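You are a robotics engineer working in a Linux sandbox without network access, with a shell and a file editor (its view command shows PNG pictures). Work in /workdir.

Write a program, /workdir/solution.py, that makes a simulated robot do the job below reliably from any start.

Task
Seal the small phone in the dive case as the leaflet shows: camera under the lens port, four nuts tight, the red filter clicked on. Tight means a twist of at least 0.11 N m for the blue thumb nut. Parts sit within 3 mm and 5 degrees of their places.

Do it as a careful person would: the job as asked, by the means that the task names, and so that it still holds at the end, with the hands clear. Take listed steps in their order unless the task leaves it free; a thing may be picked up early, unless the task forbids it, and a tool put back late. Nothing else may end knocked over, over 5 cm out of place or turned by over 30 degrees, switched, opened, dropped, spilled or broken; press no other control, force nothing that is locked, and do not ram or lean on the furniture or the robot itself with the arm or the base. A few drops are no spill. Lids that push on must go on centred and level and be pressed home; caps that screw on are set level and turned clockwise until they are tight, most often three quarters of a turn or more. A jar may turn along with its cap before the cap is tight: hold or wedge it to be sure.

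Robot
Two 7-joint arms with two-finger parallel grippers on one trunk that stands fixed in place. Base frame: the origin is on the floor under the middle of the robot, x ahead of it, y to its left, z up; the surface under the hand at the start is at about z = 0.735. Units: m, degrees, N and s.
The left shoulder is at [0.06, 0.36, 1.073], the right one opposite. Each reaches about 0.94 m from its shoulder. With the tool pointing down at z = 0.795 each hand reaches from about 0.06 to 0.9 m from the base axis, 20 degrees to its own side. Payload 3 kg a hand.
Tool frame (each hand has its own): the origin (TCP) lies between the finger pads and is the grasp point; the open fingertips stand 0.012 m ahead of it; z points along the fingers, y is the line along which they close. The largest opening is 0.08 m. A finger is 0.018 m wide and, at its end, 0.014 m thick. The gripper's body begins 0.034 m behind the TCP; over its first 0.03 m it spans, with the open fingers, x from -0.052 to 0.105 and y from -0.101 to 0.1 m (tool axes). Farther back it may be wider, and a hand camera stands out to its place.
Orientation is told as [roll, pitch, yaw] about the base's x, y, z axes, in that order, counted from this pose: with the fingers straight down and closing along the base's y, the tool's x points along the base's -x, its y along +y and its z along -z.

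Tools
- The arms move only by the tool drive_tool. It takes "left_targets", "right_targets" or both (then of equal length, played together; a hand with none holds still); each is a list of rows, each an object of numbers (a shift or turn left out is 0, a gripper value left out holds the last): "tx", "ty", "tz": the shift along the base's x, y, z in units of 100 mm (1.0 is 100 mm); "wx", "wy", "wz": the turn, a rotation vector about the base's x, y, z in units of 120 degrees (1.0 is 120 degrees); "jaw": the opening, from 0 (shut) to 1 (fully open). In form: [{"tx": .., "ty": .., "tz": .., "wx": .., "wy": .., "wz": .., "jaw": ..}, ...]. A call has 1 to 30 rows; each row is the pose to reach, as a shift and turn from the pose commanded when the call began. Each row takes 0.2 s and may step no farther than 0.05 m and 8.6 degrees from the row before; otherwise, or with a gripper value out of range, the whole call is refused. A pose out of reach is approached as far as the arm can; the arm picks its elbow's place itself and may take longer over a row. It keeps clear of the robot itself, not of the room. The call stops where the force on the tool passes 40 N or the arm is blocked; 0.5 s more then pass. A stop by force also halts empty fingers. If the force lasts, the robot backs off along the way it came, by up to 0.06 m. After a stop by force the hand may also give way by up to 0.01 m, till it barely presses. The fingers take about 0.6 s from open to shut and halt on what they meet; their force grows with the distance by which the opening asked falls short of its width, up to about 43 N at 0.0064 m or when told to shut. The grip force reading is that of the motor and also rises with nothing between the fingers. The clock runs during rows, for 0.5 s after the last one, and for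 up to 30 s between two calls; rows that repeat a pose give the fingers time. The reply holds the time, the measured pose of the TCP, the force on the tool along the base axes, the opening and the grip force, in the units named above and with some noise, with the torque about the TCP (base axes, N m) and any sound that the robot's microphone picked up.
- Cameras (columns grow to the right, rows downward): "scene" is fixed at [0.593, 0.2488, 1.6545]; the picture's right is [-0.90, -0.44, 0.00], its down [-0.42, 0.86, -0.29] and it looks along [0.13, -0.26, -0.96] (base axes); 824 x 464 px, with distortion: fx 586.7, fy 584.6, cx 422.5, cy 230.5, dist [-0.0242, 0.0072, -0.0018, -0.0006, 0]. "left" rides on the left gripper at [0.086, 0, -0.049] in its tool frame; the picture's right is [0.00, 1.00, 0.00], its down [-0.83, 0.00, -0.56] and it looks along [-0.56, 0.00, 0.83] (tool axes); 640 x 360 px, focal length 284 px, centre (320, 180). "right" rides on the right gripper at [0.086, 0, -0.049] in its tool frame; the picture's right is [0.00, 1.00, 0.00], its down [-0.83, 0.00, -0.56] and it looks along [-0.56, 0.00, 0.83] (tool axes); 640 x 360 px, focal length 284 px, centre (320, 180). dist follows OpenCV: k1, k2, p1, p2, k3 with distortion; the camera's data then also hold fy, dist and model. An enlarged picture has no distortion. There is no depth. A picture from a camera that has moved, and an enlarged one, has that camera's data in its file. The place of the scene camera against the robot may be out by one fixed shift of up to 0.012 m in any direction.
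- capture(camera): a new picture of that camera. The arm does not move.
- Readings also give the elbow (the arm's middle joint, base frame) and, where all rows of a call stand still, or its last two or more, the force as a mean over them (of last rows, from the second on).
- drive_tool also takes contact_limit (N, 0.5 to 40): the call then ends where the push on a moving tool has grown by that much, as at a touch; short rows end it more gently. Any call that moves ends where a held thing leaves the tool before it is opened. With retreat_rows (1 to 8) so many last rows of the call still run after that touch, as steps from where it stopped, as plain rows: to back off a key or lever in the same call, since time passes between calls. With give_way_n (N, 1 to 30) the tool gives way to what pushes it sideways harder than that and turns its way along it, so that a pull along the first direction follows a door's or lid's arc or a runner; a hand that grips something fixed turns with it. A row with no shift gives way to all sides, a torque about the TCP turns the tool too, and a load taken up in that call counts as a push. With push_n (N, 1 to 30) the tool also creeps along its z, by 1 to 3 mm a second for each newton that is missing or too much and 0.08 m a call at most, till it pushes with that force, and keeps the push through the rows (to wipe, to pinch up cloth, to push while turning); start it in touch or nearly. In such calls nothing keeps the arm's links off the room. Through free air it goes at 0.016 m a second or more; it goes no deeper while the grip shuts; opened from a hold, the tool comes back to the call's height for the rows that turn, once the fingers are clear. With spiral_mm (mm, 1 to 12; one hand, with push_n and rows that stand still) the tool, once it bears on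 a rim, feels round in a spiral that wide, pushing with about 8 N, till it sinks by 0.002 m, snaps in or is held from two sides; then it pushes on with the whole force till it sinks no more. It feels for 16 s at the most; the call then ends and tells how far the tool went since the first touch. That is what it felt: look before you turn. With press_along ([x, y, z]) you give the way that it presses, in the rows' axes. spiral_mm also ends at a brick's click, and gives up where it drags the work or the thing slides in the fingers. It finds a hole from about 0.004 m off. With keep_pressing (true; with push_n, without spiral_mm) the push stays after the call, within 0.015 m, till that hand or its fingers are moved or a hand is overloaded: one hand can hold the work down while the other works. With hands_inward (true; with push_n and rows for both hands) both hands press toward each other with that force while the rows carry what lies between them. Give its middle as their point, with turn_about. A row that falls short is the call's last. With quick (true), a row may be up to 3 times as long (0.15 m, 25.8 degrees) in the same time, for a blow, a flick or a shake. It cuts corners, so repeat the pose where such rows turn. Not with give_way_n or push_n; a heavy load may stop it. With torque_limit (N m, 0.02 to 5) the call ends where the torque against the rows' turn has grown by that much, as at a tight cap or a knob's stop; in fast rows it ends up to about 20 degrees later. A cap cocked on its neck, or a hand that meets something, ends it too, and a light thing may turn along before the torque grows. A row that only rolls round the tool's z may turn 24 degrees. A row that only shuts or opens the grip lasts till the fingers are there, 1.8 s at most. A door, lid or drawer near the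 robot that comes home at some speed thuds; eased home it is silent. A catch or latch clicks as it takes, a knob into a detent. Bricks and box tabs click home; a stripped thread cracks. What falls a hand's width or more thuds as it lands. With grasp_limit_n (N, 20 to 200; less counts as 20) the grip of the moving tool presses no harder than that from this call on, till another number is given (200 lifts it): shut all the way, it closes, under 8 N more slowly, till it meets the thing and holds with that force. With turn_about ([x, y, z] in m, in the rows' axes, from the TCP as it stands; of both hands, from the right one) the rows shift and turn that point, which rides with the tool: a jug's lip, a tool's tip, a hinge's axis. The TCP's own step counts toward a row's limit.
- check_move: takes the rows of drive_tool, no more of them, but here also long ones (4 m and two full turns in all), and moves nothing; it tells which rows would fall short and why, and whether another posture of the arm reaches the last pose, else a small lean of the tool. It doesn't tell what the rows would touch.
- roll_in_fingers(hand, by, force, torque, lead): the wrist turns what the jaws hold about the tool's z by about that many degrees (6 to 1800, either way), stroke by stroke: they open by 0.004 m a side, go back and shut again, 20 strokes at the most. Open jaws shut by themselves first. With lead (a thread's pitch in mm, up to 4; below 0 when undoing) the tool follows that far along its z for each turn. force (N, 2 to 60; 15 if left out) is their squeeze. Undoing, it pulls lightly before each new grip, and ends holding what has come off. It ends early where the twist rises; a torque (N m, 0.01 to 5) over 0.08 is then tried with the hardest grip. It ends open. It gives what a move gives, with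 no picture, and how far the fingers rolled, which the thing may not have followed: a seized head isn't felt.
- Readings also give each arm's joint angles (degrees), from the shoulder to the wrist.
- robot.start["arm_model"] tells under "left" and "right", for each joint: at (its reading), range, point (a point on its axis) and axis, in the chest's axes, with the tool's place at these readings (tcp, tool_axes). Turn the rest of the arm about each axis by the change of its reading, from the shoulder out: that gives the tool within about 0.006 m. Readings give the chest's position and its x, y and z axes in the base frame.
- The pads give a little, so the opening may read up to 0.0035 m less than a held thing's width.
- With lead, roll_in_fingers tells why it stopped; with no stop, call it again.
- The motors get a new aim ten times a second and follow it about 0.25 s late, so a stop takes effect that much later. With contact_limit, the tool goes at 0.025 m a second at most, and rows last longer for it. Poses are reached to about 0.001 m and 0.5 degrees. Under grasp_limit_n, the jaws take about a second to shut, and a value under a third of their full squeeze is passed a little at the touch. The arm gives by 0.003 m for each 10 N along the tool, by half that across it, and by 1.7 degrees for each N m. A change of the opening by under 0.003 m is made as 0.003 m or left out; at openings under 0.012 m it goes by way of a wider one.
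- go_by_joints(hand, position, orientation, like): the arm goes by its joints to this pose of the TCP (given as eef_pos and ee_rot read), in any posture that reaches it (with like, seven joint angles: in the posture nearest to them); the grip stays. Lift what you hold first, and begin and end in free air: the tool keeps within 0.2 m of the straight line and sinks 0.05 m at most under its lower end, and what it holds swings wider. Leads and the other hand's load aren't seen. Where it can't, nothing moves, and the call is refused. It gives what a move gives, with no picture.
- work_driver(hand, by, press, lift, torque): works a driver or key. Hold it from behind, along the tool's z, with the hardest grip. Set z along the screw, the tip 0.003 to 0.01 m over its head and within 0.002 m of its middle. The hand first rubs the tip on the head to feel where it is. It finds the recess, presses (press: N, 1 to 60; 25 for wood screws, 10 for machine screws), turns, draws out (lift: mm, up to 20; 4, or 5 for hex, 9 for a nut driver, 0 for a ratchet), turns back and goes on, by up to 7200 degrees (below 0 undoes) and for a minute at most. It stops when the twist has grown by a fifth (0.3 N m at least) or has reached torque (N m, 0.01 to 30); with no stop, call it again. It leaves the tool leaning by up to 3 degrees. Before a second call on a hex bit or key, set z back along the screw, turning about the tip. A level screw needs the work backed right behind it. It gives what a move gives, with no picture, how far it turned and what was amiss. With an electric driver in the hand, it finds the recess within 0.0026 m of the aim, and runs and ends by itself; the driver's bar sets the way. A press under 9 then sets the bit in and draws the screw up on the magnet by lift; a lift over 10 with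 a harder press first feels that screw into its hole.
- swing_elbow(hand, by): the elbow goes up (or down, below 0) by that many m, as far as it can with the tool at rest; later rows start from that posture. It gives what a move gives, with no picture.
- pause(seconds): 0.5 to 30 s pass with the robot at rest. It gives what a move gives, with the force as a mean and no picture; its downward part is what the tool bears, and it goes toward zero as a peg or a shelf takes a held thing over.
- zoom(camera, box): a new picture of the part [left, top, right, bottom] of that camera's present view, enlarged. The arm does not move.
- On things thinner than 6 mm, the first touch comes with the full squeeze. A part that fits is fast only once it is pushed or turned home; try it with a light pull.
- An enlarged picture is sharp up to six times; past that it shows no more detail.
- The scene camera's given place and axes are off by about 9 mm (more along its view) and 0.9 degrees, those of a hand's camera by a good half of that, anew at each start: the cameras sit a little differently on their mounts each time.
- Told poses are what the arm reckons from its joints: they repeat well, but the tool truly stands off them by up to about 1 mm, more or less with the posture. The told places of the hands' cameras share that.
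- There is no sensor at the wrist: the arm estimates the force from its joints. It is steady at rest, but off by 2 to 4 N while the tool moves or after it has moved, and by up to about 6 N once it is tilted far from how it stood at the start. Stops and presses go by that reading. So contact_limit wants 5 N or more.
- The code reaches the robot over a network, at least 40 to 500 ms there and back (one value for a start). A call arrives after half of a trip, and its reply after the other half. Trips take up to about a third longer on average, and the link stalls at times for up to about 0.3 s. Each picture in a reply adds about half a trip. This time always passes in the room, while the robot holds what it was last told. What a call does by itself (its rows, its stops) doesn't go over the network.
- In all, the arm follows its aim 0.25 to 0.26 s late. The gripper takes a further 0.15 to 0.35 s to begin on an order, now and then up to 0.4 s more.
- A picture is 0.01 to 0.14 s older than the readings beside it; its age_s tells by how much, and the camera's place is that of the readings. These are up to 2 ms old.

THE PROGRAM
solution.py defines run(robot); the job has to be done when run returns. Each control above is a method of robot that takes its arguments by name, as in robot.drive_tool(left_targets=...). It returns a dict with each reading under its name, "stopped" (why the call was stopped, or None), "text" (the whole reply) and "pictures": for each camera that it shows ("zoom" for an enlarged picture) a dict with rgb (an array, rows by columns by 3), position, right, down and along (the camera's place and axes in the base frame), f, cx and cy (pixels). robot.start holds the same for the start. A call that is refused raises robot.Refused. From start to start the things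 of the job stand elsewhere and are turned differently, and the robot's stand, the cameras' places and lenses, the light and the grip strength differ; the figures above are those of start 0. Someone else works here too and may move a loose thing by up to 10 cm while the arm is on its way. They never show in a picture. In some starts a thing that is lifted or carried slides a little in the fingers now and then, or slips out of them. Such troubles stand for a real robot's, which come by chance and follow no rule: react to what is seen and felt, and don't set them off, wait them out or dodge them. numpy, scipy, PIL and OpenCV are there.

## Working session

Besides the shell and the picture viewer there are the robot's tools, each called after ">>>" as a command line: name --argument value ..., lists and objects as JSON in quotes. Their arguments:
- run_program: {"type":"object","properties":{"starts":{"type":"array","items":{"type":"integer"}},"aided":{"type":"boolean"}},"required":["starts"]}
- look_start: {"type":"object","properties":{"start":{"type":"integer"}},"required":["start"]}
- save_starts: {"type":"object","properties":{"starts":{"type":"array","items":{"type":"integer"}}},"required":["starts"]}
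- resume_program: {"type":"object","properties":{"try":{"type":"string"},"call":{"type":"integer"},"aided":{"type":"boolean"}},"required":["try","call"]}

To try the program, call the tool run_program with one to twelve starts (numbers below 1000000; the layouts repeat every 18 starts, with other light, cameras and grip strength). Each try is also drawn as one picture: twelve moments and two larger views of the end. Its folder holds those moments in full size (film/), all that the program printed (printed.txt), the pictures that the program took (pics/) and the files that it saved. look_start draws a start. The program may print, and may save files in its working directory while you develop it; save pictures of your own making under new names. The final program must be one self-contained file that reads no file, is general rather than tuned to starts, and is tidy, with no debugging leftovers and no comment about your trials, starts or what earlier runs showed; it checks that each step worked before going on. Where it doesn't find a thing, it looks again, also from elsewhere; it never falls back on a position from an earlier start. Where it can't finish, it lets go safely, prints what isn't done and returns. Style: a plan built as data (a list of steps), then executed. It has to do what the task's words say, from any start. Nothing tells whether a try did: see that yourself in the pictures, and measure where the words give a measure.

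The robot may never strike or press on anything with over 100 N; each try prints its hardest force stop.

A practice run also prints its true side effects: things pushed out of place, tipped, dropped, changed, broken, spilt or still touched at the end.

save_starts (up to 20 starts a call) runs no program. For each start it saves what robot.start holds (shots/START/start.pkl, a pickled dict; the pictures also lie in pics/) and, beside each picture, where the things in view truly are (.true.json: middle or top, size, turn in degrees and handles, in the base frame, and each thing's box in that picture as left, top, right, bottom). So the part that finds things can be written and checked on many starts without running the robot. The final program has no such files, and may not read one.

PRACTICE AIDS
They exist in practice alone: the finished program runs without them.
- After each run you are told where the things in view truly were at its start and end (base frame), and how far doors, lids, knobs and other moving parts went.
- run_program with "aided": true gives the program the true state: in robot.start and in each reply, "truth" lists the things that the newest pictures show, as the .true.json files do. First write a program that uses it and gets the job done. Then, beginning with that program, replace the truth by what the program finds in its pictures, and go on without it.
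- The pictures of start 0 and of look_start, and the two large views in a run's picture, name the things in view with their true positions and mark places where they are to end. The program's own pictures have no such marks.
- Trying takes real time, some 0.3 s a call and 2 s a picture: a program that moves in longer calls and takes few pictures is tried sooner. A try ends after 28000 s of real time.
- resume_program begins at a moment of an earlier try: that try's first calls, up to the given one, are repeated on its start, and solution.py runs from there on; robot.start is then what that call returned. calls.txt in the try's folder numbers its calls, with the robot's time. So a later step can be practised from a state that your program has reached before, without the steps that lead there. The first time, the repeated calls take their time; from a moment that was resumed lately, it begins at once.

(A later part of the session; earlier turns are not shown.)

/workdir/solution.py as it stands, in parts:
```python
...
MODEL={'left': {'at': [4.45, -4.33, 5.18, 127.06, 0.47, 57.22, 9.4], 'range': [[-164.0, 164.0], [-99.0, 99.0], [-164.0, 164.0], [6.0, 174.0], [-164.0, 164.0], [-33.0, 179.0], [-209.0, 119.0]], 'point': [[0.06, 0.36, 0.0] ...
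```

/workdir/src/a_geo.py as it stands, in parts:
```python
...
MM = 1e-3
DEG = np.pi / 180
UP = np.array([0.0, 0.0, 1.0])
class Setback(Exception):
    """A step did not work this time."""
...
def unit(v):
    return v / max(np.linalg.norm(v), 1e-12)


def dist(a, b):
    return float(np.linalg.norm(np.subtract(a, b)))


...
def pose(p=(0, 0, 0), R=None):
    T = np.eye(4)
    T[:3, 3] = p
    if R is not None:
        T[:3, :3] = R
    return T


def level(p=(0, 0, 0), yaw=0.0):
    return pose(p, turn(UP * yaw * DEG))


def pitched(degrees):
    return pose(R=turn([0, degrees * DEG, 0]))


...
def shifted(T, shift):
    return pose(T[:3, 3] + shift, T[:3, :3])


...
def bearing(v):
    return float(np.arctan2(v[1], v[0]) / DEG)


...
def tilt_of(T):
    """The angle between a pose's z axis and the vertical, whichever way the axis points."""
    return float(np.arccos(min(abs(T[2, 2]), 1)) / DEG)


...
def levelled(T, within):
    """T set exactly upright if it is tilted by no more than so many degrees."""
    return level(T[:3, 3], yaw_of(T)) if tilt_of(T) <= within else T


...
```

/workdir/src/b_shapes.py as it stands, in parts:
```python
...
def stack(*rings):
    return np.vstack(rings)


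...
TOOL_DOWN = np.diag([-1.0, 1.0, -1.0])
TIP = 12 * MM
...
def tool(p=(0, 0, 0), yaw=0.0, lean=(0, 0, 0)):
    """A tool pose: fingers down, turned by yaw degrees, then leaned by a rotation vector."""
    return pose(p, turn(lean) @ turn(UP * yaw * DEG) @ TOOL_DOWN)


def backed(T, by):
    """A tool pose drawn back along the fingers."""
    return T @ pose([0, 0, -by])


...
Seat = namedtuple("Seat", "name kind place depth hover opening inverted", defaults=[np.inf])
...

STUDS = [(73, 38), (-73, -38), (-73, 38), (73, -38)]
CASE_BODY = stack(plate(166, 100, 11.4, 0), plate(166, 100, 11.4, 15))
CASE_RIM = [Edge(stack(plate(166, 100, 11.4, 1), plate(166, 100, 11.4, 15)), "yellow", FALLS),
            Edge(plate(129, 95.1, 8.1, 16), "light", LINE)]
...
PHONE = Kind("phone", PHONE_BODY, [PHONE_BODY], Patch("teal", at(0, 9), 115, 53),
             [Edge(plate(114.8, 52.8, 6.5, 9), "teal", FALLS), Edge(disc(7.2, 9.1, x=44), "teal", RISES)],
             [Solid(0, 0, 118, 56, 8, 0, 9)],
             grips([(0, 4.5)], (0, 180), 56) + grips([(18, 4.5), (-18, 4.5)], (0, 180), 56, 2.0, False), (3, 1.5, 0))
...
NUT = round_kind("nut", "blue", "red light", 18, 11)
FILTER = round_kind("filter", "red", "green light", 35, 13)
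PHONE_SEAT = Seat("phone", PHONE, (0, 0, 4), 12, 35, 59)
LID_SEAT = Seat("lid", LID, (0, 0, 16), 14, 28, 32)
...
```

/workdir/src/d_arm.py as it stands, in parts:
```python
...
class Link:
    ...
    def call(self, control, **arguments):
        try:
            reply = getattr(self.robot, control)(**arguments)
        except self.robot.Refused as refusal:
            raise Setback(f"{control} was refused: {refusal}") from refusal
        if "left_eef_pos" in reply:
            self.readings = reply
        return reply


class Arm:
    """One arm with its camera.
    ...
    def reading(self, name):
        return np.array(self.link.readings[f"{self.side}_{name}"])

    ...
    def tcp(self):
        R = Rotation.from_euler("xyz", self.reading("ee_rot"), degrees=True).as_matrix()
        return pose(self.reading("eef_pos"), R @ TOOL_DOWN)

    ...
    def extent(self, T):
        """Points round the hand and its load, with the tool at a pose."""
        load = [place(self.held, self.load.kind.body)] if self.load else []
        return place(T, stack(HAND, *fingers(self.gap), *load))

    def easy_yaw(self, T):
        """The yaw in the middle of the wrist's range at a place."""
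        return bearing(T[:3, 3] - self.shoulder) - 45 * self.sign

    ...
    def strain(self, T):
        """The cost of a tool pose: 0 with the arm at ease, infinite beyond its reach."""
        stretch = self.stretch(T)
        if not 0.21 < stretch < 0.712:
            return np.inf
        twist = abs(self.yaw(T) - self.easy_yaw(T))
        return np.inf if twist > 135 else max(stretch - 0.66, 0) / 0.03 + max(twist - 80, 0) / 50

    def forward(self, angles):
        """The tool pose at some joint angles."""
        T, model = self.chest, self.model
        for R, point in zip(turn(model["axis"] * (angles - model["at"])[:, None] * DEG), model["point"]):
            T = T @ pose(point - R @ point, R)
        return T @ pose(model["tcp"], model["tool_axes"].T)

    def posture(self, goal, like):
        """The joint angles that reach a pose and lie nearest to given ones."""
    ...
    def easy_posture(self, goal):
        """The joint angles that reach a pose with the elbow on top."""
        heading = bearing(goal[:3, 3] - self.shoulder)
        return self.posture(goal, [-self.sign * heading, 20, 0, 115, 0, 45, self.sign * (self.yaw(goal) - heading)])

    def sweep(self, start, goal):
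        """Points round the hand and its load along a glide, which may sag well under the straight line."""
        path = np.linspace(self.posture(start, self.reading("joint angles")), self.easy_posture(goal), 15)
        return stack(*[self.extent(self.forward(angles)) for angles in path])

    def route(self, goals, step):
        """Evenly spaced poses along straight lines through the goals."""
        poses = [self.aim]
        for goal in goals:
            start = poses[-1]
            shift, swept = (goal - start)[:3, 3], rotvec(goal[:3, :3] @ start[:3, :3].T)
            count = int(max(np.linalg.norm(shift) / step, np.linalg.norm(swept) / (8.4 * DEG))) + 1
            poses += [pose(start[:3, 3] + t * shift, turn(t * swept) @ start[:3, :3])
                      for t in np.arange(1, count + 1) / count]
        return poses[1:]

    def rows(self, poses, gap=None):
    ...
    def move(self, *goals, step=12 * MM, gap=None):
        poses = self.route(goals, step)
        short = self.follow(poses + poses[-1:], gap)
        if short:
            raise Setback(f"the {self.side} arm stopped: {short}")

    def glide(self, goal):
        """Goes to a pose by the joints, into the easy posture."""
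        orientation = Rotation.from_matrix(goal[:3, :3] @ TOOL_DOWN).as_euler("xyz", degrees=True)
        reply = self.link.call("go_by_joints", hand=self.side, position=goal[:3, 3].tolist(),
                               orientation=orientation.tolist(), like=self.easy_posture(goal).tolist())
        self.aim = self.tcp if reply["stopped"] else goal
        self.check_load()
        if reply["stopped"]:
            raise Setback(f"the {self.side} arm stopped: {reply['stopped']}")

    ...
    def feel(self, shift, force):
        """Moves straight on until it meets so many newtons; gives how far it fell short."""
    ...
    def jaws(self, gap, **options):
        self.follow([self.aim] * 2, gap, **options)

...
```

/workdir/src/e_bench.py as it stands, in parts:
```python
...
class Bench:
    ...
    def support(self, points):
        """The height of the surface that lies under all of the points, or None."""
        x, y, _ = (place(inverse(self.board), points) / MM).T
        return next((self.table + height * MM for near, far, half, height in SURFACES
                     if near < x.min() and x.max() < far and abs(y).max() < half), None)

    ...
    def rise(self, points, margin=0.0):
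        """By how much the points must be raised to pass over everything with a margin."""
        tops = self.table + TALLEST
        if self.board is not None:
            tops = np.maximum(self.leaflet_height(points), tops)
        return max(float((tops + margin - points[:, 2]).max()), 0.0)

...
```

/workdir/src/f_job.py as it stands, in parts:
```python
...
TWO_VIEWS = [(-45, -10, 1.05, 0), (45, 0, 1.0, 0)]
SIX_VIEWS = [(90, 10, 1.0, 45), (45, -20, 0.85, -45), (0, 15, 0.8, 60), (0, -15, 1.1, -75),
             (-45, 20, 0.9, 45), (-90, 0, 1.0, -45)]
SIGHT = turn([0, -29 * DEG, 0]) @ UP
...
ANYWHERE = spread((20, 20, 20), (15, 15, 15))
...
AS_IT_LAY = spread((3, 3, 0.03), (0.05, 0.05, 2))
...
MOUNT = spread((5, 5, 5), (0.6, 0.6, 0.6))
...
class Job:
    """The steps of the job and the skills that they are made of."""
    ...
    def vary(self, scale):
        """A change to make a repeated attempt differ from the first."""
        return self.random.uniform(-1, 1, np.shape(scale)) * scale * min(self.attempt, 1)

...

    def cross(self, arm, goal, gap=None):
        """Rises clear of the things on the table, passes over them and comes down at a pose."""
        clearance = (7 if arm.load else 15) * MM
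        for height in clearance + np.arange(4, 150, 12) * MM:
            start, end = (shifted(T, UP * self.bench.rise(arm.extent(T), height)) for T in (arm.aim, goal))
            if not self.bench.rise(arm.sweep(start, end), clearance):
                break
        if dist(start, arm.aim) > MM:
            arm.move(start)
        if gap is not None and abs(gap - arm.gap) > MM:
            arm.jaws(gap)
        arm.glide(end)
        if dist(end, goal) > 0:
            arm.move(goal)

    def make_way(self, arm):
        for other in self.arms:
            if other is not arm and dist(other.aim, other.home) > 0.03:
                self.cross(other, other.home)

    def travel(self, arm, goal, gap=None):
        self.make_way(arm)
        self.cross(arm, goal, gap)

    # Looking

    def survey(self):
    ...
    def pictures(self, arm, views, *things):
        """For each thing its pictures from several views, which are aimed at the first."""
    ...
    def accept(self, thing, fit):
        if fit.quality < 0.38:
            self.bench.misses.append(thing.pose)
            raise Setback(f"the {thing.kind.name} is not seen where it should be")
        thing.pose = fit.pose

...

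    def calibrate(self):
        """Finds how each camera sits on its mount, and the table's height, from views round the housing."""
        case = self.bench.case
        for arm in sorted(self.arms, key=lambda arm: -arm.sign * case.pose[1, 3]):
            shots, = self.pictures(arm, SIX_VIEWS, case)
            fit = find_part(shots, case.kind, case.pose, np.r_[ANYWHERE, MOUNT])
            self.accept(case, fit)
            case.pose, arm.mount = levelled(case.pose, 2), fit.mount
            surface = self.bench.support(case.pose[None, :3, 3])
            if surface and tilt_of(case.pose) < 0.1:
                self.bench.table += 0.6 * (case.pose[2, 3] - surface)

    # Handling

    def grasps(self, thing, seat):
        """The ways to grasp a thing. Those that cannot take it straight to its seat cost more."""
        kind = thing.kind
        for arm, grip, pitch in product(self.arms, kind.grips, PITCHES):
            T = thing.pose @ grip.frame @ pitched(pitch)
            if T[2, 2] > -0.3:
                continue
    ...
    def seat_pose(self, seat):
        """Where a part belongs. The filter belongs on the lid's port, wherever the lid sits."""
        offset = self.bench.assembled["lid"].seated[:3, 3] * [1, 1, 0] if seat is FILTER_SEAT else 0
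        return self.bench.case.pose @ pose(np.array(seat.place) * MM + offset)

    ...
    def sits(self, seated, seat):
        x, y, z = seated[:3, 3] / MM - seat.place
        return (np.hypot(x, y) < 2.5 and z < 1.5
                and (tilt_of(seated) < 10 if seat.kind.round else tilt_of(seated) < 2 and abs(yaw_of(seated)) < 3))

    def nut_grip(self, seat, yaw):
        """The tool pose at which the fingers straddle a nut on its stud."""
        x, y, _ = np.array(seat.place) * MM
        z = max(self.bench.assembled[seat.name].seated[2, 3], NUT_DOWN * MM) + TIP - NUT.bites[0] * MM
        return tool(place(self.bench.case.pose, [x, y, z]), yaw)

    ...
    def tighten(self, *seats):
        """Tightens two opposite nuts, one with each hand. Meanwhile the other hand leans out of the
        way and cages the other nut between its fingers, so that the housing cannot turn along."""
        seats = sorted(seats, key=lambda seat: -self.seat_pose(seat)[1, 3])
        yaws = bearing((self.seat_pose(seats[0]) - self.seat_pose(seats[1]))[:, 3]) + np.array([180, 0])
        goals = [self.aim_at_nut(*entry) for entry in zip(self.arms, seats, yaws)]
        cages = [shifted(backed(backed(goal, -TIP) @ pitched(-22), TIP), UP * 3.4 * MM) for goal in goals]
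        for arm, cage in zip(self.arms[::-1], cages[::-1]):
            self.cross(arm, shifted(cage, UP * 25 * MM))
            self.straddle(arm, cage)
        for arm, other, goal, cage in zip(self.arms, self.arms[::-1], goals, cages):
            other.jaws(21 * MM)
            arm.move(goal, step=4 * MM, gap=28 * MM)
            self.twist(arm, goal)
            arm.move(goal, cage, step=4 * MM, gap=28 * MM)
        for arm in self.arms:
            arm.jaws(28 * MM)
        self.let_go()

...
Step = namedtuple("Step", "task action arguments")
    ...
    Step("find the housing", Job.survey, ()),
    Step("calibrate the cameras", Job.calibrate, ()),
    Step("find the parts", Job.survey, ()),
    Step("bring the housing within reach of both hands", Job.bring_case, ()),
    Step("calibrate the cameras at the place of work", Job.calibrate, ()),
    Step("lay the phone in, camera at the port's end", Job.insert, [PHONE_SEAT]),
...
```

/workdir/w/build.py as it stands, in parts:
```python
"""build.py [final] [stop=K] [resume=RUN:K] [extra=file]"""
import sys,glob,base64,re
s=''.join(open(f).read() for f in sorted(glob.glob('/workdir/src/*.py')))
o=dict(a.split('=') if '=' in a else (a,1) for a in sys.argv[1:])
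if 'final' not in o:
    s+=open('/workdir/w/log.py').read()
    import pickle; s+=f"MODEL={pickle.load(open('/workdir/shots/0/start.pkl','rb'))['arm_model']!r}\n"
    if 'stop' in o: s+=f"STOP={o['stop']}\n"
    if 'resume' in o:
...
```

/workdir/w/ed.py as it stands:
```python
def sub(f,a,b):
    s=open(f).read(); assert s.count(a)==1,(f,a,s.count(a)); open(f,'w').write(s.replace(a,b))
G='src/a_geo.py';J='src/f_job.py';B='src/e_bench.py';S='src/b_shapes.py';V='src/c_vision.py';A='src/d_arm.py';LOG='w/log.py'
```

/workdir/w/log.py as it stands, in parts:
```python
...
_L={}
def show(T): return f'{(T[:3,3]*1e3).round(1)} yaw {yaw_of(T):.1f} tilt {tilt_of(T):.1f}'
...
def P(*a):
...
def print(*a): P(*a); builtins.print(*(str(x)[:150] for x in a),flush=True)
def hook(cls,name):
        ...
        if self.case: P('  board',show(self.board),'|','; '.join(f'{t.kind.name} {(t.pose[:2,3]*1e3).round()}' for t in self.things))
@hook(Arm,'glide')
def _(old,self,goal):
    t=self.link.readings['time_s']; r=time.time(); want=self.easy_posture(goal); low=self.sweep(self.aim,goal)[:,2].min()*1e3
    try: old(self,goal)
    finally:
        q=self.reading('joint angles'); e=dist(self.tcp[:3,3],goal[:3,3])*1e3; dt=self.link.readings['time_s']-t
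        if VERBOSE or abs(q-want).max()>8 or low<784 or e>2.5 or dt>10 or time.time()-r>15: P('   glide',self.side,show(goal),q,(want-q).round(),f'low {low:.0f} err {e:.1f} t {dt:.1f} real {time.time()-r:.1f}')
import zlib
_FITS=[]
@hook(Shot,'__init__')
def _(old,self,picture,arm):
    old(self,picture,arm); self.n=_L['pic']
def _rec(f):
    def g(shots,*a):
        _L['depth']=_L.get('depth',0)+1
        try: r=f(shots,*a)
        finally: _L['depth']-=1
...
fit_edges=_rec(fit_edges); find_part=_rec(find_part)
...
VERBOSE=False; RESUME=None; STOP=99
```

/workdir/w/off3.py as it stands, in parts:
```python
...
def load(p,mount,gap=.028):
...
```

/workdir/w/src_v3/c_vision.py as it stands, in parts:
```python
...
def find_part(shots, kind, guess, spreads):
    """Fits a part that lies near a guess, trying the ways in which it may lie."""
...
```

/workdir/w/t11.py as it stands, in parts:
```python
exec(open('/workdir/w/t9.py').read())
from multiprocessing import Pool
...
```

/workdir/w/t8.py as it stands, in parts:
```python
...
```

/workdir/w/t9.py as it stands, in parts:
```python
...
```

```bash
cd /workdir; sed -n '/== 13 /,/== 15 /p' runs/033_start16/log.txt | cut -c1-190 | sed -n '31,75p'; grep -h " glide " runs/033_start{11,20,21,25,27,30,33}/log.txt | cut -c1-200
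```

```text
[ 1203.3 c541 p141]    feel right 16.0 short 0.0 F [ 0.9 -1.6  0.6] gap 0.0308
[ 1206.7 c543 p141]   grasp nut right cost -0.6 final True lean 0 yaw 89 stretch 0.377 open 30 gap 16.7 grip 36.7 held [-0.1  0.   9.1] 0
[ 1210.0 c546 p142]   fit nut q 0.87 [416.2 -74.3 807.2] yaw 57.3 tilt 12.5 | d [ 2.   1.6 -1.7] 
[ 1210.0 c547 p143]   fit housing q 0.08 [455.8  -8.4 734.3] yaw -92.7 tilt 0.1 | d [ 0.2 -3.3  1.8] 
[ 1210.0 c547 p143] Setback at 'set nut 4 on its stud': the housing is not seen where it should be
[ 1218.8 c552 p143]    feel right 24.0 short 28.5 F [ 1.1 -2.3  0.1] gap 0.016
[ 1222.2 c554 p143]   put nut [561.8  19.4 740.8] yaw 90.1 tilt 2.4 lean 15
[ 1252.3 c575 p151]   board q 0.89
[ 1252.3 c575 p151]   board [750.3 -74.  735. ] yaw -1.1 tilt 0.0 | housing [548.  96.]; phone [548.  96.]; lid [548.  97.]; nut [621.  59.]; nut [474. 134.]; nut [536. 178.]; nut [570.  28.
[ 1264.5 c582 p153]   fit housing q 0.91 [550.4  98.5 739. ] yaw -54.2 tilt 2.3 | d [ 2.5  2.  -2. ] 
[ 1273.5 c590 p157]   fit housing q 0.88 [550.5  98.8 739.1] yaw -54.1 tilt 2.5 | d [0.1 0.3 0.1] 
[ 1273.5 c590 p157]   fit nut q 0.47 [572.    7.9 753.9] yaw -179.0 tilt 42.9 | d [  2.1 -20.6   7.5] 
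[ 1273.5 c590 p157]   measured nut [ 86.6 -35.3  14. ] yaw -124.8 tilt 40.3
[ 1283.4 c596 p159]   fit nut q 0.99 [561.1  16.9 770.3] yaw -145.2 tilt 2.1 | d [-10.9   9.   16.3] 
[ 1289.4 c601 p160]   fit nut q 1.00 [561.3  16.9 770.3] yaw -144.6 tilt 0.0 | d [ 0.2 -0.1  0. ] 
[ 1294.5 c603 p160]    feel left 16.0 short 0.0 F [-0.1 -0.4 -1.2] gap 0.03
[ 1297.9 c605 p160]   grasp nut left cost -0.6 final True lean 0 yaw -85 stretch 0.527 open 30 gap 16.0 grip 37.0 held [0.6 0.  8.4] 0
[ 1301.9 c608 p161]   fit nut q 0.79 [560.8  16.9 816.5] yaw -159.1 tilt 5.7 | d [0.8 0.3 1.1] 
[ 1301.9 c609 p162]   fit housing q 0.03 [548.9  97.  741.2] yaw -53.6 tilt 2.5 | d [-1.6 -1.9  2.1] 
[ 1301.9 c609 p162] Setback at 'set nut 4 on its stud': the housing is not seen where it should be
[ 1311.3 c614 p162]    feel left 24.0 short 31.9 F [-1.3  0.8  2.2] gap 0.016
[ 1314.9 c616 p162]   put nut [540.3 -69.9 740.9] yaw -120.0 tilt 0.6 lean 8
[ 1338.1 c631 p167]    glide right [ 579.8  -91.2 1082.3] yaw 166.1 tilt 5.0 [ 18.7   4.    9.7 112.8  -4.5  59.8  44.4] [  9.  -0. -10.   0.   1.  -0.  -0.] low 1054 err 0.7 t 2.5 real 0.9
[ 1343.5 c636 p170]   board q 0.93
[ 1343.5 c636 p170]   board [750.3 -74.7 735. ] yaw -1.2 tilt 0.0 | housing [552.   7.]; phone [552.   6.]; lid [552.   7.]; nut [610. -51.]; nut [493.  64.]; nut [565.  88.]; nut [547. -89.
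[ 1354.5 c643 p172]   fit housing q 0.95 [553.8   7.6 738.7] yaw -71.9 tilt 2.6 | d [ 2.   0.9 -2.2] 
[ 1366.0 c652 p176]   fit housing q 0.73 [553.2   7.1 735.3] yaw -71.4 tilt 2.8 | d [-0.6 -0.6 -3.5] 
[ 1366.0 c652 p176]   fit nut q 0.81 [539.1 -74.3 766. ] yaw 110.3 tilt 4.9 | d [-8.7 -5.5 19.5] 
[ 1366.0 c652 p176]   measured nut [ 73.1 -37.9  31.3] yaw -178.1 tilt 6.4
[ 1366.0 c652 p176] == 14 screw nut 4 down  (real 698 s, table 735.0)
[ 1372.9 c655 p177]   fit housing q 0.81 [553.   7. 736.] yaw -71.2 tilt 2.5 | d [-0.2 -0.   0.7] 
[ 1378.0 c657 p177]    feel right 14.0 short 0.0 F [ 1.7 -2.8 -1.4] gap 0.0281
[ 1418.8 c658 p177]    roll_in_fingers ['fingers rolled: 760.0', 'strokes: 5']
[ 1427.5 c662 p178]   fit housing q 0.85 [550.9   4.  735.7] yaw -71.1 tilt 2.4 | d [-2.1 -3.1 -0.3] 
[ 1432.6 c664 p178]    feel right 14.0 short 0.0 F [ 0.7 -1.5 -0.8] gap 0.0262
[ 1473.9 c665 p178]    roll_in_fingers ['fingers rolled: 760.0', 'strokes: 5']
[ 1483.0 c669 p179]   fit housing q 0.81 [548.8   0.4 735.8] yaw -70.2 tilt 2.3 | d [-2.2 -3.5  0.1] 
[ 1489.3 c672 p179]    feel right 14.0 short 0.0 F [-0.8 -1.7 -0.2] gap 0.0274
[ 1528.9 c673 p179]    roll_in_fingers ['fingers rolled: 576.0', 'strokes: 5', 'stopped: the twist at the wrist rose to the torque asked for']
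[ 1540.5 c682 p183]   fit housing q 0.84 [546.6  -1.5 735.5] yaw -69.7 tilt 2.6 | d [-2.1 -1.9 -0.3] 
[ 1540.5 c682 p183]   fit nut q 0.95 [535.  -83.2 761.3] yaw 73.9 tilt 0.8 | d [-1.9 -1.9 -0.1] 
[ 1540.5 c682 p183]   measured nut [ 72.9 -38.1  26.5] yaw 143.6 tilt 2.0
[ 1540.5 c682 p183] == 15 tighten nuts 1 and 2  (real 793 s, table 735.0)
[  525.3 c439 p125]    glide right [ 419.7  -99.  1043.9] yaw -170.0 tilt 20.0 [ 26.2  -5.2   6.5 126.4   8.3  77.2  19.5] [ 9.  0. -9. -0. -1.  0.  0.] low 1026 err 0.6 t 2.3 real 0.7
[  551.7 c304 p84]    glide left [359.3  60.2 830.6] yaw 116.5 tilt 0.0 [ 20.5  11.1  15.7 154.3  -8.2  11.5  -7.7] [ 25.  -2. -16.  -3.   8.   8. -11.] low 791 err 48.8 t 3.9 real 1.9
[ 1393.5 c586 p147]    glide left [ 420.  360. 1000.] yaw 180.0 tilt 0.0 [  0.2 -28.1  -0.2 158.2  -0.2  49.7   0.2] [-0.  0.  0. -0.  0.  0. -0.] low 753 err 0.8 t 4.8 real 1.4
[  183.9 c142 p46]    glide right [412.2  72.  814.1] yaw 180.0 tilt 0.0 [ 39.6  31.3   1.6 115.8  -1.7  32.6  -8.1] [11. -5. -2.  9.  2. -4. 59.] low 792 err 106.4 t 2.2 real 1.3
[ 1022.6 c483 p131]    glide left [ 428.1   81.1 1080.8] yaw 168.3 tilt 20.0 [ 27.6  -3.9   6.4 119.3   7.7  83.2  19.9] [ 8.  0. -8. -0. -0.  0.  0.] low 1048 err 0.5 t 1.7 real 0.8
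[  764.3 c377 p100]    glide left [461.5  86.1 824.5] yaw 55.7 tilt 0.0 [26.3 55.2  0.6 71.9 -0.2 52.6 -7.9] [  8. -38.  -1.  68.   0. -29. -82.] low 790 err 277.2 t 1.9 real 0.9
[ 1101.1 c525 p137]    glide right [ 578.4  -95.  1076.5] yaw -165.4 tilt 5.0 [ 17.4   3.1  10.  115.1  -1.7  57.   13.5] [ 10.  -0. -10.   0.   0.  -0.  -0.] low 1064 err 0.8 t 2.5 real 0.6
[ 1981.8 c684 p142]    glide right [436.1 -42.1 819.5] yaw -94.7 tilt 0.2 [ 31.6  34.    0.3 111.5   0.4  34.1 -99.1] [  8. -16.  -0.  27.   0. -11.  54.] low 791 err 149.8 t 2.2 real 0.9
[ 2010.2 c700 p147]    glide right [ 560.   -80.2 1061.6] yaw 171.6 tilt 5.0 [ 19.6   2.9  10.7 117.4  -4.5  56.1  41. ] [ 10.  -0. -11.   0.   1.  -0.  -1.] low 1049 err 0.6 t 2.7 real 0.6
```

```bash
cd /workdir; cat > w/x4.py <<'E'
def run(robot):
    _L.update(n=0,pic=0,t0=time.time()); robot.start.setdefault("arm_model",MODEL)
    job=Job(robot); l,r=job.arms; _L['link']=l.link
    for a in (l,r): print(a.side,show(a.tcp),a.reading('joint angles'),a.reading('elbow'),a.easy_posture(a.tcp).round())
    robot.capture(camera='scene')
    def lean(T,by): return backed(backed(T,-TIP)@pitched(by),TIP)
    def probe():
        for by in (22,28,34,40):
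            t=l.link.call('check_move',**l.rows(l.route([lean(l.aim,by)],.004)))['text']; print('  left by',by,t[:140].replace('\n',' '))
    probe()
    for k in range(2):
        r.move(shifted(lean(r.aim,-4),UP*.0006),step=.004); print('right',show(r.tcp),r.reading('joint angles')); probe()
E
python w/build.py extra=w/x4.py
```

```text
(no output)
```

>>> resume_program --try "033_start13" --call 618

```text
start 13: the program ran to its end; ended at 1318 s after 15 calls; force stops 0; side effects: none; picture: runs/034_start13/film.png
truly, at the start (base frame, m): dive housing middle [0.635, -0.137, 0.756], turned -108.0 degrees; small teal phone middle [0.703, 0.029, 0.745], turned -104.0 degrees; clear housing lid middle [0.665, -0.364, 0.75], turned 1.0 degrees; blue thumb nut middle [0.607, 0.144, 0.746], turned -74.0 degrees; blue thumb nut middle [0.55, 0.11, 0.746], turned -93.0 degrees; blue thumb nut middle [0.566, 0.055, 0.746], turned 44.0 degrees; blue thumb nut middle [0.796, 0.049, 0.746], turned 108.0 degrees; red lens filter middle [0.592, -0.024, 0.747], turned -141.0 degrees; dive case board middle [0.681, -0.113, 0.738], turned -90.0 degrees
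truly, at the end (base frame, m): dive housing middle [0.445, 0.018, 0.75], turned 174.0 degrees; small teal phone middle [0.445, 0.01, 0.743], turned 174.0 degrees; clear housing lid middle [0.444, 0.01, 0.76], turned 174.0 degrees; blue thumb nut middle [0.489, 0.08, 0.761], turned -59.0 degrees; blue thumb nut middle [0.414, 0.087, 0.761], turned -5.0 degrees; blue thumb nut middle [0.475, -0.066, 0.761], turned -88.0 degrees; blue thumb nut middle [0.399, -0.058, 0.761], turned -13.0 degrees; red lens filter middle [0.586, -0.015, 0.747], turned -136.0 degrees; dive case board middle [0.681, -0.113, 0.738], turned -90.0 degrees
left [411.1  90.8 772.3] yaw 112.4 tilt 22.0 [  45.5   23.5   -1.4  139.5  110.     9.8 -132. ] [0.2029 0.218  1.3299] [  1.  29.  29. 154.  -3. -17. -40.]
right [476.1 -70.1 771.1] yaw -67.5 tilt 22.2 [  11.6   29.5   20.6  133.2   37.8   19.8 -118.7] [ 0.272 -0.287  1.31 ] [   1.   32.   30.  134.   25.   17. -110.]
  left by 22 left hand would fall short: row 3 (row 3: the arm would meet the other arm; short by 0.002 m and 7.0 degrees; another posture of the arm rea
  left by 28 left hand would fall short: row 3, 4 (row 3: the arm would meet the other arm; short by 0.001 m and 7.0 degrees; another posture of the arm 
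  left by 34 left hand would fall short: row 3, 4, 5 (row 3: the arm would meet the other arm; short by 0.002 m and 7.0 degrees; another posture of the a
  left by 40 left hand would fall short: row 3, 4, 5 (row 3: the arm would meet the other arm; short by 0.002 m and 8.0 degrees; no clear posture reaches
right [476.5 -70.9 771.2] yaw -67.6 tilt 26.1 [   7.    30.5   24.   132.6   41.2   21.7 -123.5]
  left by 22 every row is in reach
  left by 28 every row is in reach
  left by 34 every row is in reach
  left by 40 left hand would fall short: row 5 (row 5: the arm would meet the other arm; short by 0.001 m and 4.0 degrees; no clear posture reaches the l
right [477.1 -71.1 771.3] yaw -67.4 tilt 29.9 [   2.8   31.6   26.9  132.    44.5   23.4 -128.3]
  left by 22 every row is in reach
  left by 28 every row is in reach
  left by 34 every row is in reach
  left by 40 every row is in reach
```

```bash
cd /workdir; python - <<'E'
exec(open('w/ed.py').read())
s=open(A).read()
a=s.index('    def sweep(self, start, goal):'); b=s.index('    def route(self')
s=s[:a]+'''    def stops(self, goal, legs, raised):
        """The postures that divide a way into legs. At each the tool is on the straight line, raised
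        if need be, and the joints have turned evenly toward the goal's easy posture."""
        postures = np.linspace(self.reading("joint angles"), self.easy_posture(goal), legs + 1)
        for angles, point in zip(postures[1:-1], np.linspace(self.aim[:3, 3], goal[:3, 3], legs + 1)[1:-1]):
            angles[:] = self.posture(raised(pose(point, self.forward(angles)[:3, :3])), angles)
        return postures

    def sweep(self, postures):
        """The tool poses passed in gliding through the postures."""
        return np.array([self.forward(angles) for leg in zip(postures, postures[1:]) for angles in np.linspace(*leg, 10)])

'''+s[b:]
open(A,'w').write(s)
sub(A,'''    def glide(self, goal):
        """Goes to a pose by the joints, into the easy posture."""
''','''    def glide(self, goal, angles):
        """Goes by the joints to a pose, in the posture nearest to some angles."""
''')
sub(A,"like=self.easy_posture(goal).tolist())","like=angles.tolist())")
s=open(J).read()
a=s.index('    def cross(self'); b=s.index('    def make_way(')
s=s[:a]+'''    def cross(self, arm, goal, gap=None):
        """Rises clear of the things on the table, passes over them and comes down at a pose. A glide
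        sags and swings, so the way is divided into as many legs as it takes to keep clear."""
        clearance = (7 if arm.load else 15) * MM

        def raised(T, spare=10 * MM):
            return shifted(T, UP * self.bench.rise(arm.extent(T), clearance + spare))

        if dist(raised(arm.aim), arm.aim) > MM:
            arm.move(raised(arm.aim))
        if gap is not None and abs(gap - arm.gap) > MM:
            arm.jaws(gap)
        end = raised(goal)
        for legs in range(1, 8):
            postures = arm.stops(end, legs, lambda T: raised(T, legs * 5 * MM))
            path = arm.sweep(postures)
            strays = path[:, :3, 3] - np.linspace(arm.aim[:3, 3], end[:3, 3], len(path))
            if (strays[:, 2].min() > -0.04 and abs(strays).max() < 0.14
                    and not self.bench.rise(stack(*map(arm.extent, path)), clearance)):
                break
        for T, angles in zip([*map(arm.forward, postures[1:-1]), end], postures[1:]):
            arm.glide(T, angles)
        if dist(end, goal) > 0:
            arm.move(goal)

'''+s[b:]
a=s.index('    def calibrate(self'); b=s.index('    # Handling')
s=s[:a]+'''    def feel_height(self, arm):
        """The height at which the empty housing stands, felt on its floor with the closed fingertips."""
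        case, above = self.bench.case, 20 * MM
        start = tool(case.pose[:3, 3] + UP * (FLOOR * MM + TIP + above), arm.easy_yaw(case.pose))
        self.travel(arm, start, 0)
        error = arm.feel(-UP * (above + 10 * MM), 7) - 10 * MM
        arm.move(start)
        if abs(error) > 8 * MM:
            raise Setback("the housing's floor is not felt where it should be")
        return case.pose[2, 3] + error

    def calibrate(self, by_touch):
        """Finds how each camera sits on its mount, and the table's height, from views round the housing."""
        case = self.bench.case
        for arm in sorted(self.arms, key=lambda arm: -arm.sign * case.pose[1, 3]):
            shots, = self.pictures(arm, SIX_VIEWS, case)
            fit = find_part(shots, case.kind, case.pose, np.r_[ANYWHERE, MOUNT])
            self.accept(case, fit)
            if by_touch:
                case.pose[2, 3] = self.feel_height(arm)
                fit = fit_edges(shots, case.kind.edges, case.pose, np.r_[AS_IT_LAY, MOUNT], 8 * MM)
                self.accept(case, fit)
            case.pose, arm.mount = levelled(case.pose, 2), fit.mount
            surface = self.bench.support(case.pose[None, :3, 3])
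            if surface and tilt_of(case.pose) < 0.1:
                self.bench.table += 0.6 * (case.pose[2, 3] - surface)

'''+s[b:]
open(J,'w').write(s)
sub(J,'''SIX_VIEWS = [(90, 10, 1.0, 45), (45, -20, 0.85, -45), (0, 15, 0.8, 60), (0, -15, 1.1, -75),
             (-45, 20, 0.9, 45), (-90, 0, 1.0, -45)]''','''SIX_VIEWS = [(90, 10, 1.0, -45), (45, -20, 0.85, -40), (0, 15, 0.8, 60), (0, -15, 1.1, 60),
             (-45, 20, 0.9, -45), (-90, 0, 1.0, -30)]''')
sub(J,'Step("calibrate the cameras", Job.calibrate, ()),','Step("calibrate the cameras", Job.calibrate, [False]),')
sub(J,'Step("calibrate the cameras at the place of work", Job.calibrate, ()),','Step("calibrate the cameras at the place of work", Job.calibrate, [True]),')
sub(J,"(tilt_of(seated) < 10 if seat.kind.round","(tilt_of(seated) < 20 if seat.kind.round")
sub(J,"+ TIP - NUT.bites[0] * MM","+ TIP - 2.5 * MM")
sub(J,'''        yaws = bearing((self.seat_pose(seats[0]) - self.seat_pose(seats[1]))[:, 3]) + np.array([180, 0])
''','''        yaws = bearing((self.seat_pose(seats[0]) - self.seat_pose(seats[1]))[:, 3]) + self.vary([15, 15]) + [180, 0]
''')
sub(J,"@ pitched(-22), TIP), UP * 3.4 * MM) for goal in goals]","@ pitched(-26), TIP), UP * 3 * MM) for goal in goals]")
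sub(S,'PHONE_SEAT = Seat("phone", PHONE, (0, 0, 4),','PHONE_SEAT = Seat("phone", PHONE, (0, 0, FLOOR),')
sub(S,'STUDS = [(73, 38), (-73, -38), (-73, 38), (73, -38)]\n','STUDS = [(73, 38), (-73, -38), (-73, 38), (73, -38)]\nFLOOR = 4\n')
s=open(LOG).read()
a=s.index("@hook(Arm,'glide')"); b=s.index("import zlib")
s=s[:a]+'''@hook(Arm,'glide')
def _(old,self,goal,want):
    t=self.link.readings['time_s']; r=time.time(); q0=self.reading('joint angles'); _L['legs']=_L.get('legs',0)+1
    try: old(self,goal,want)
    finally:
        q=self.reading('joint angles'); e=dist(self.tcp[:3,3],goal[:3,3])*1e3; dt=self.link.readings['time_s']-t
        low=stack(*map(self.extent,self.sweep([q0,q])))[:,2].min()*1e3
        if VERBOSE or abs(q-want).max()>14 or low<783 or e>2.5 or dt>10 or time.time()-r>15: P('   glide',self.side,show(goal),q,(want-q).round(),f'low {low:.0f} err {e:.1f} t {dt:.1f} real {time.time()-r:.1f}')
@hook(Job,'cross')
def _(old,self,arm,goal,gap=None):
    _L['legs']=0; q0=arm.reading('joint angles'); old(self,arm,goal,gap)
    if _L['legs']>3: P('   legs',_L['legs'],arm.side,q0,arm.reading('joint angles'))
@hook(Job,'feel_height')
def _(old,self,arm):
    z=old(self,arm); P(f'  felt {arm.side} {z*1e3:.1f}'); return z
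'''+s[b:]
open(LOG,'w').write(s)
E
cat > w/t12.py <<'E'
exec(open('/workdir/w/t9.py').read())
import time
class R: start=pickle.load(open('/workdir/shots/0/start.pkl','rb'))
job=Job(R); b=job.bench; b.board=level([.64,0,.735])
def put(arm,q):
    T=arm.forward(q); r=arm.link.readings; r[arm.side+'_joint angles']=q; r[arm.side+'_eef_pos']=T[:3,3]; r[arm.side+'_ee_rot']=Rotation.from_matrix(T[:3,:3]@TOOL_DOWN).as_euler('xyz',degrees=True); arm.aim=T
log=[]
def glide(self,T,q):
    p=self.sweep([self.reading('joint angles'),q]); log.append((stack(*map(self.extent,p))[:,2].min()*1e3).round()); put(self,q)
Arm.glide=glide; Arm.move=lambda self,T,**k:put(self,self.posture(T,self.reading('joint angles')))
a=job.arms[0]
for q,goal in (([20.6,44.5,-15.3,103.1,-20.4,11.0,-101.1],a.forward(np.array([89.6,55.2,-50.9,113.6,-34.1,23.5,-62.7]))),
  ([-8.8,33.1,38.4,135.5,-51.1,26.1,-159.4],tool([.448,.072,.82],-11.7)),([45.5,23.5,-1.4,139.5,110,9.8,-132],a.home),
  ([26.4,62.7,-15.9,66.8,-11.5,18.2,-140.3],a.forward(np.array([23.4,45.7,7,80.8,12.5,86,25])))):
    put(a,np.array(q)); log.clear(); t=time.time(); job.cross(a,goal); print(log,round(time.time()-t,2))
rng=np.random.default_rng(0); import collections; C=collections.Counter(); lows=[]
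for k in range(200):
    lean=unit(np.r_[rng.normal(size=2),0])*rng.choice([0,0,0,20,45])*DEG
    T=tool([rng.uniform(.35,.8),rng.uniform(-.1,.35),rng.choice([.79,.82,.95])],rng.uniform(0,360),lean)
    if a.strain(T)==np.inf or dist(a.forward(a.easy_posture(T)),T)>3*MM: continue
    log.clear(); job.cross(a,T); C[len(log)]+=1; lows.append(min(log))
print(C,sorted(lows)[:5])
E
python w/t12.py
```

```text
[np.float64(804.0), np.float64(800.0)] 0.11
[np.float64(798.0), np.float64(802.0)] 0.07
[np.float64(805.0)] 0.03
[np.float64(875.0), np.float64(837.0)] 0.09
Counter({1: 127, 2: 16, 4: 1, 3: 1}) [np.float64(796.0), np.float64(798.0), np.float64(799.0), np.float64(799.0), np.float64(799.0)]
```

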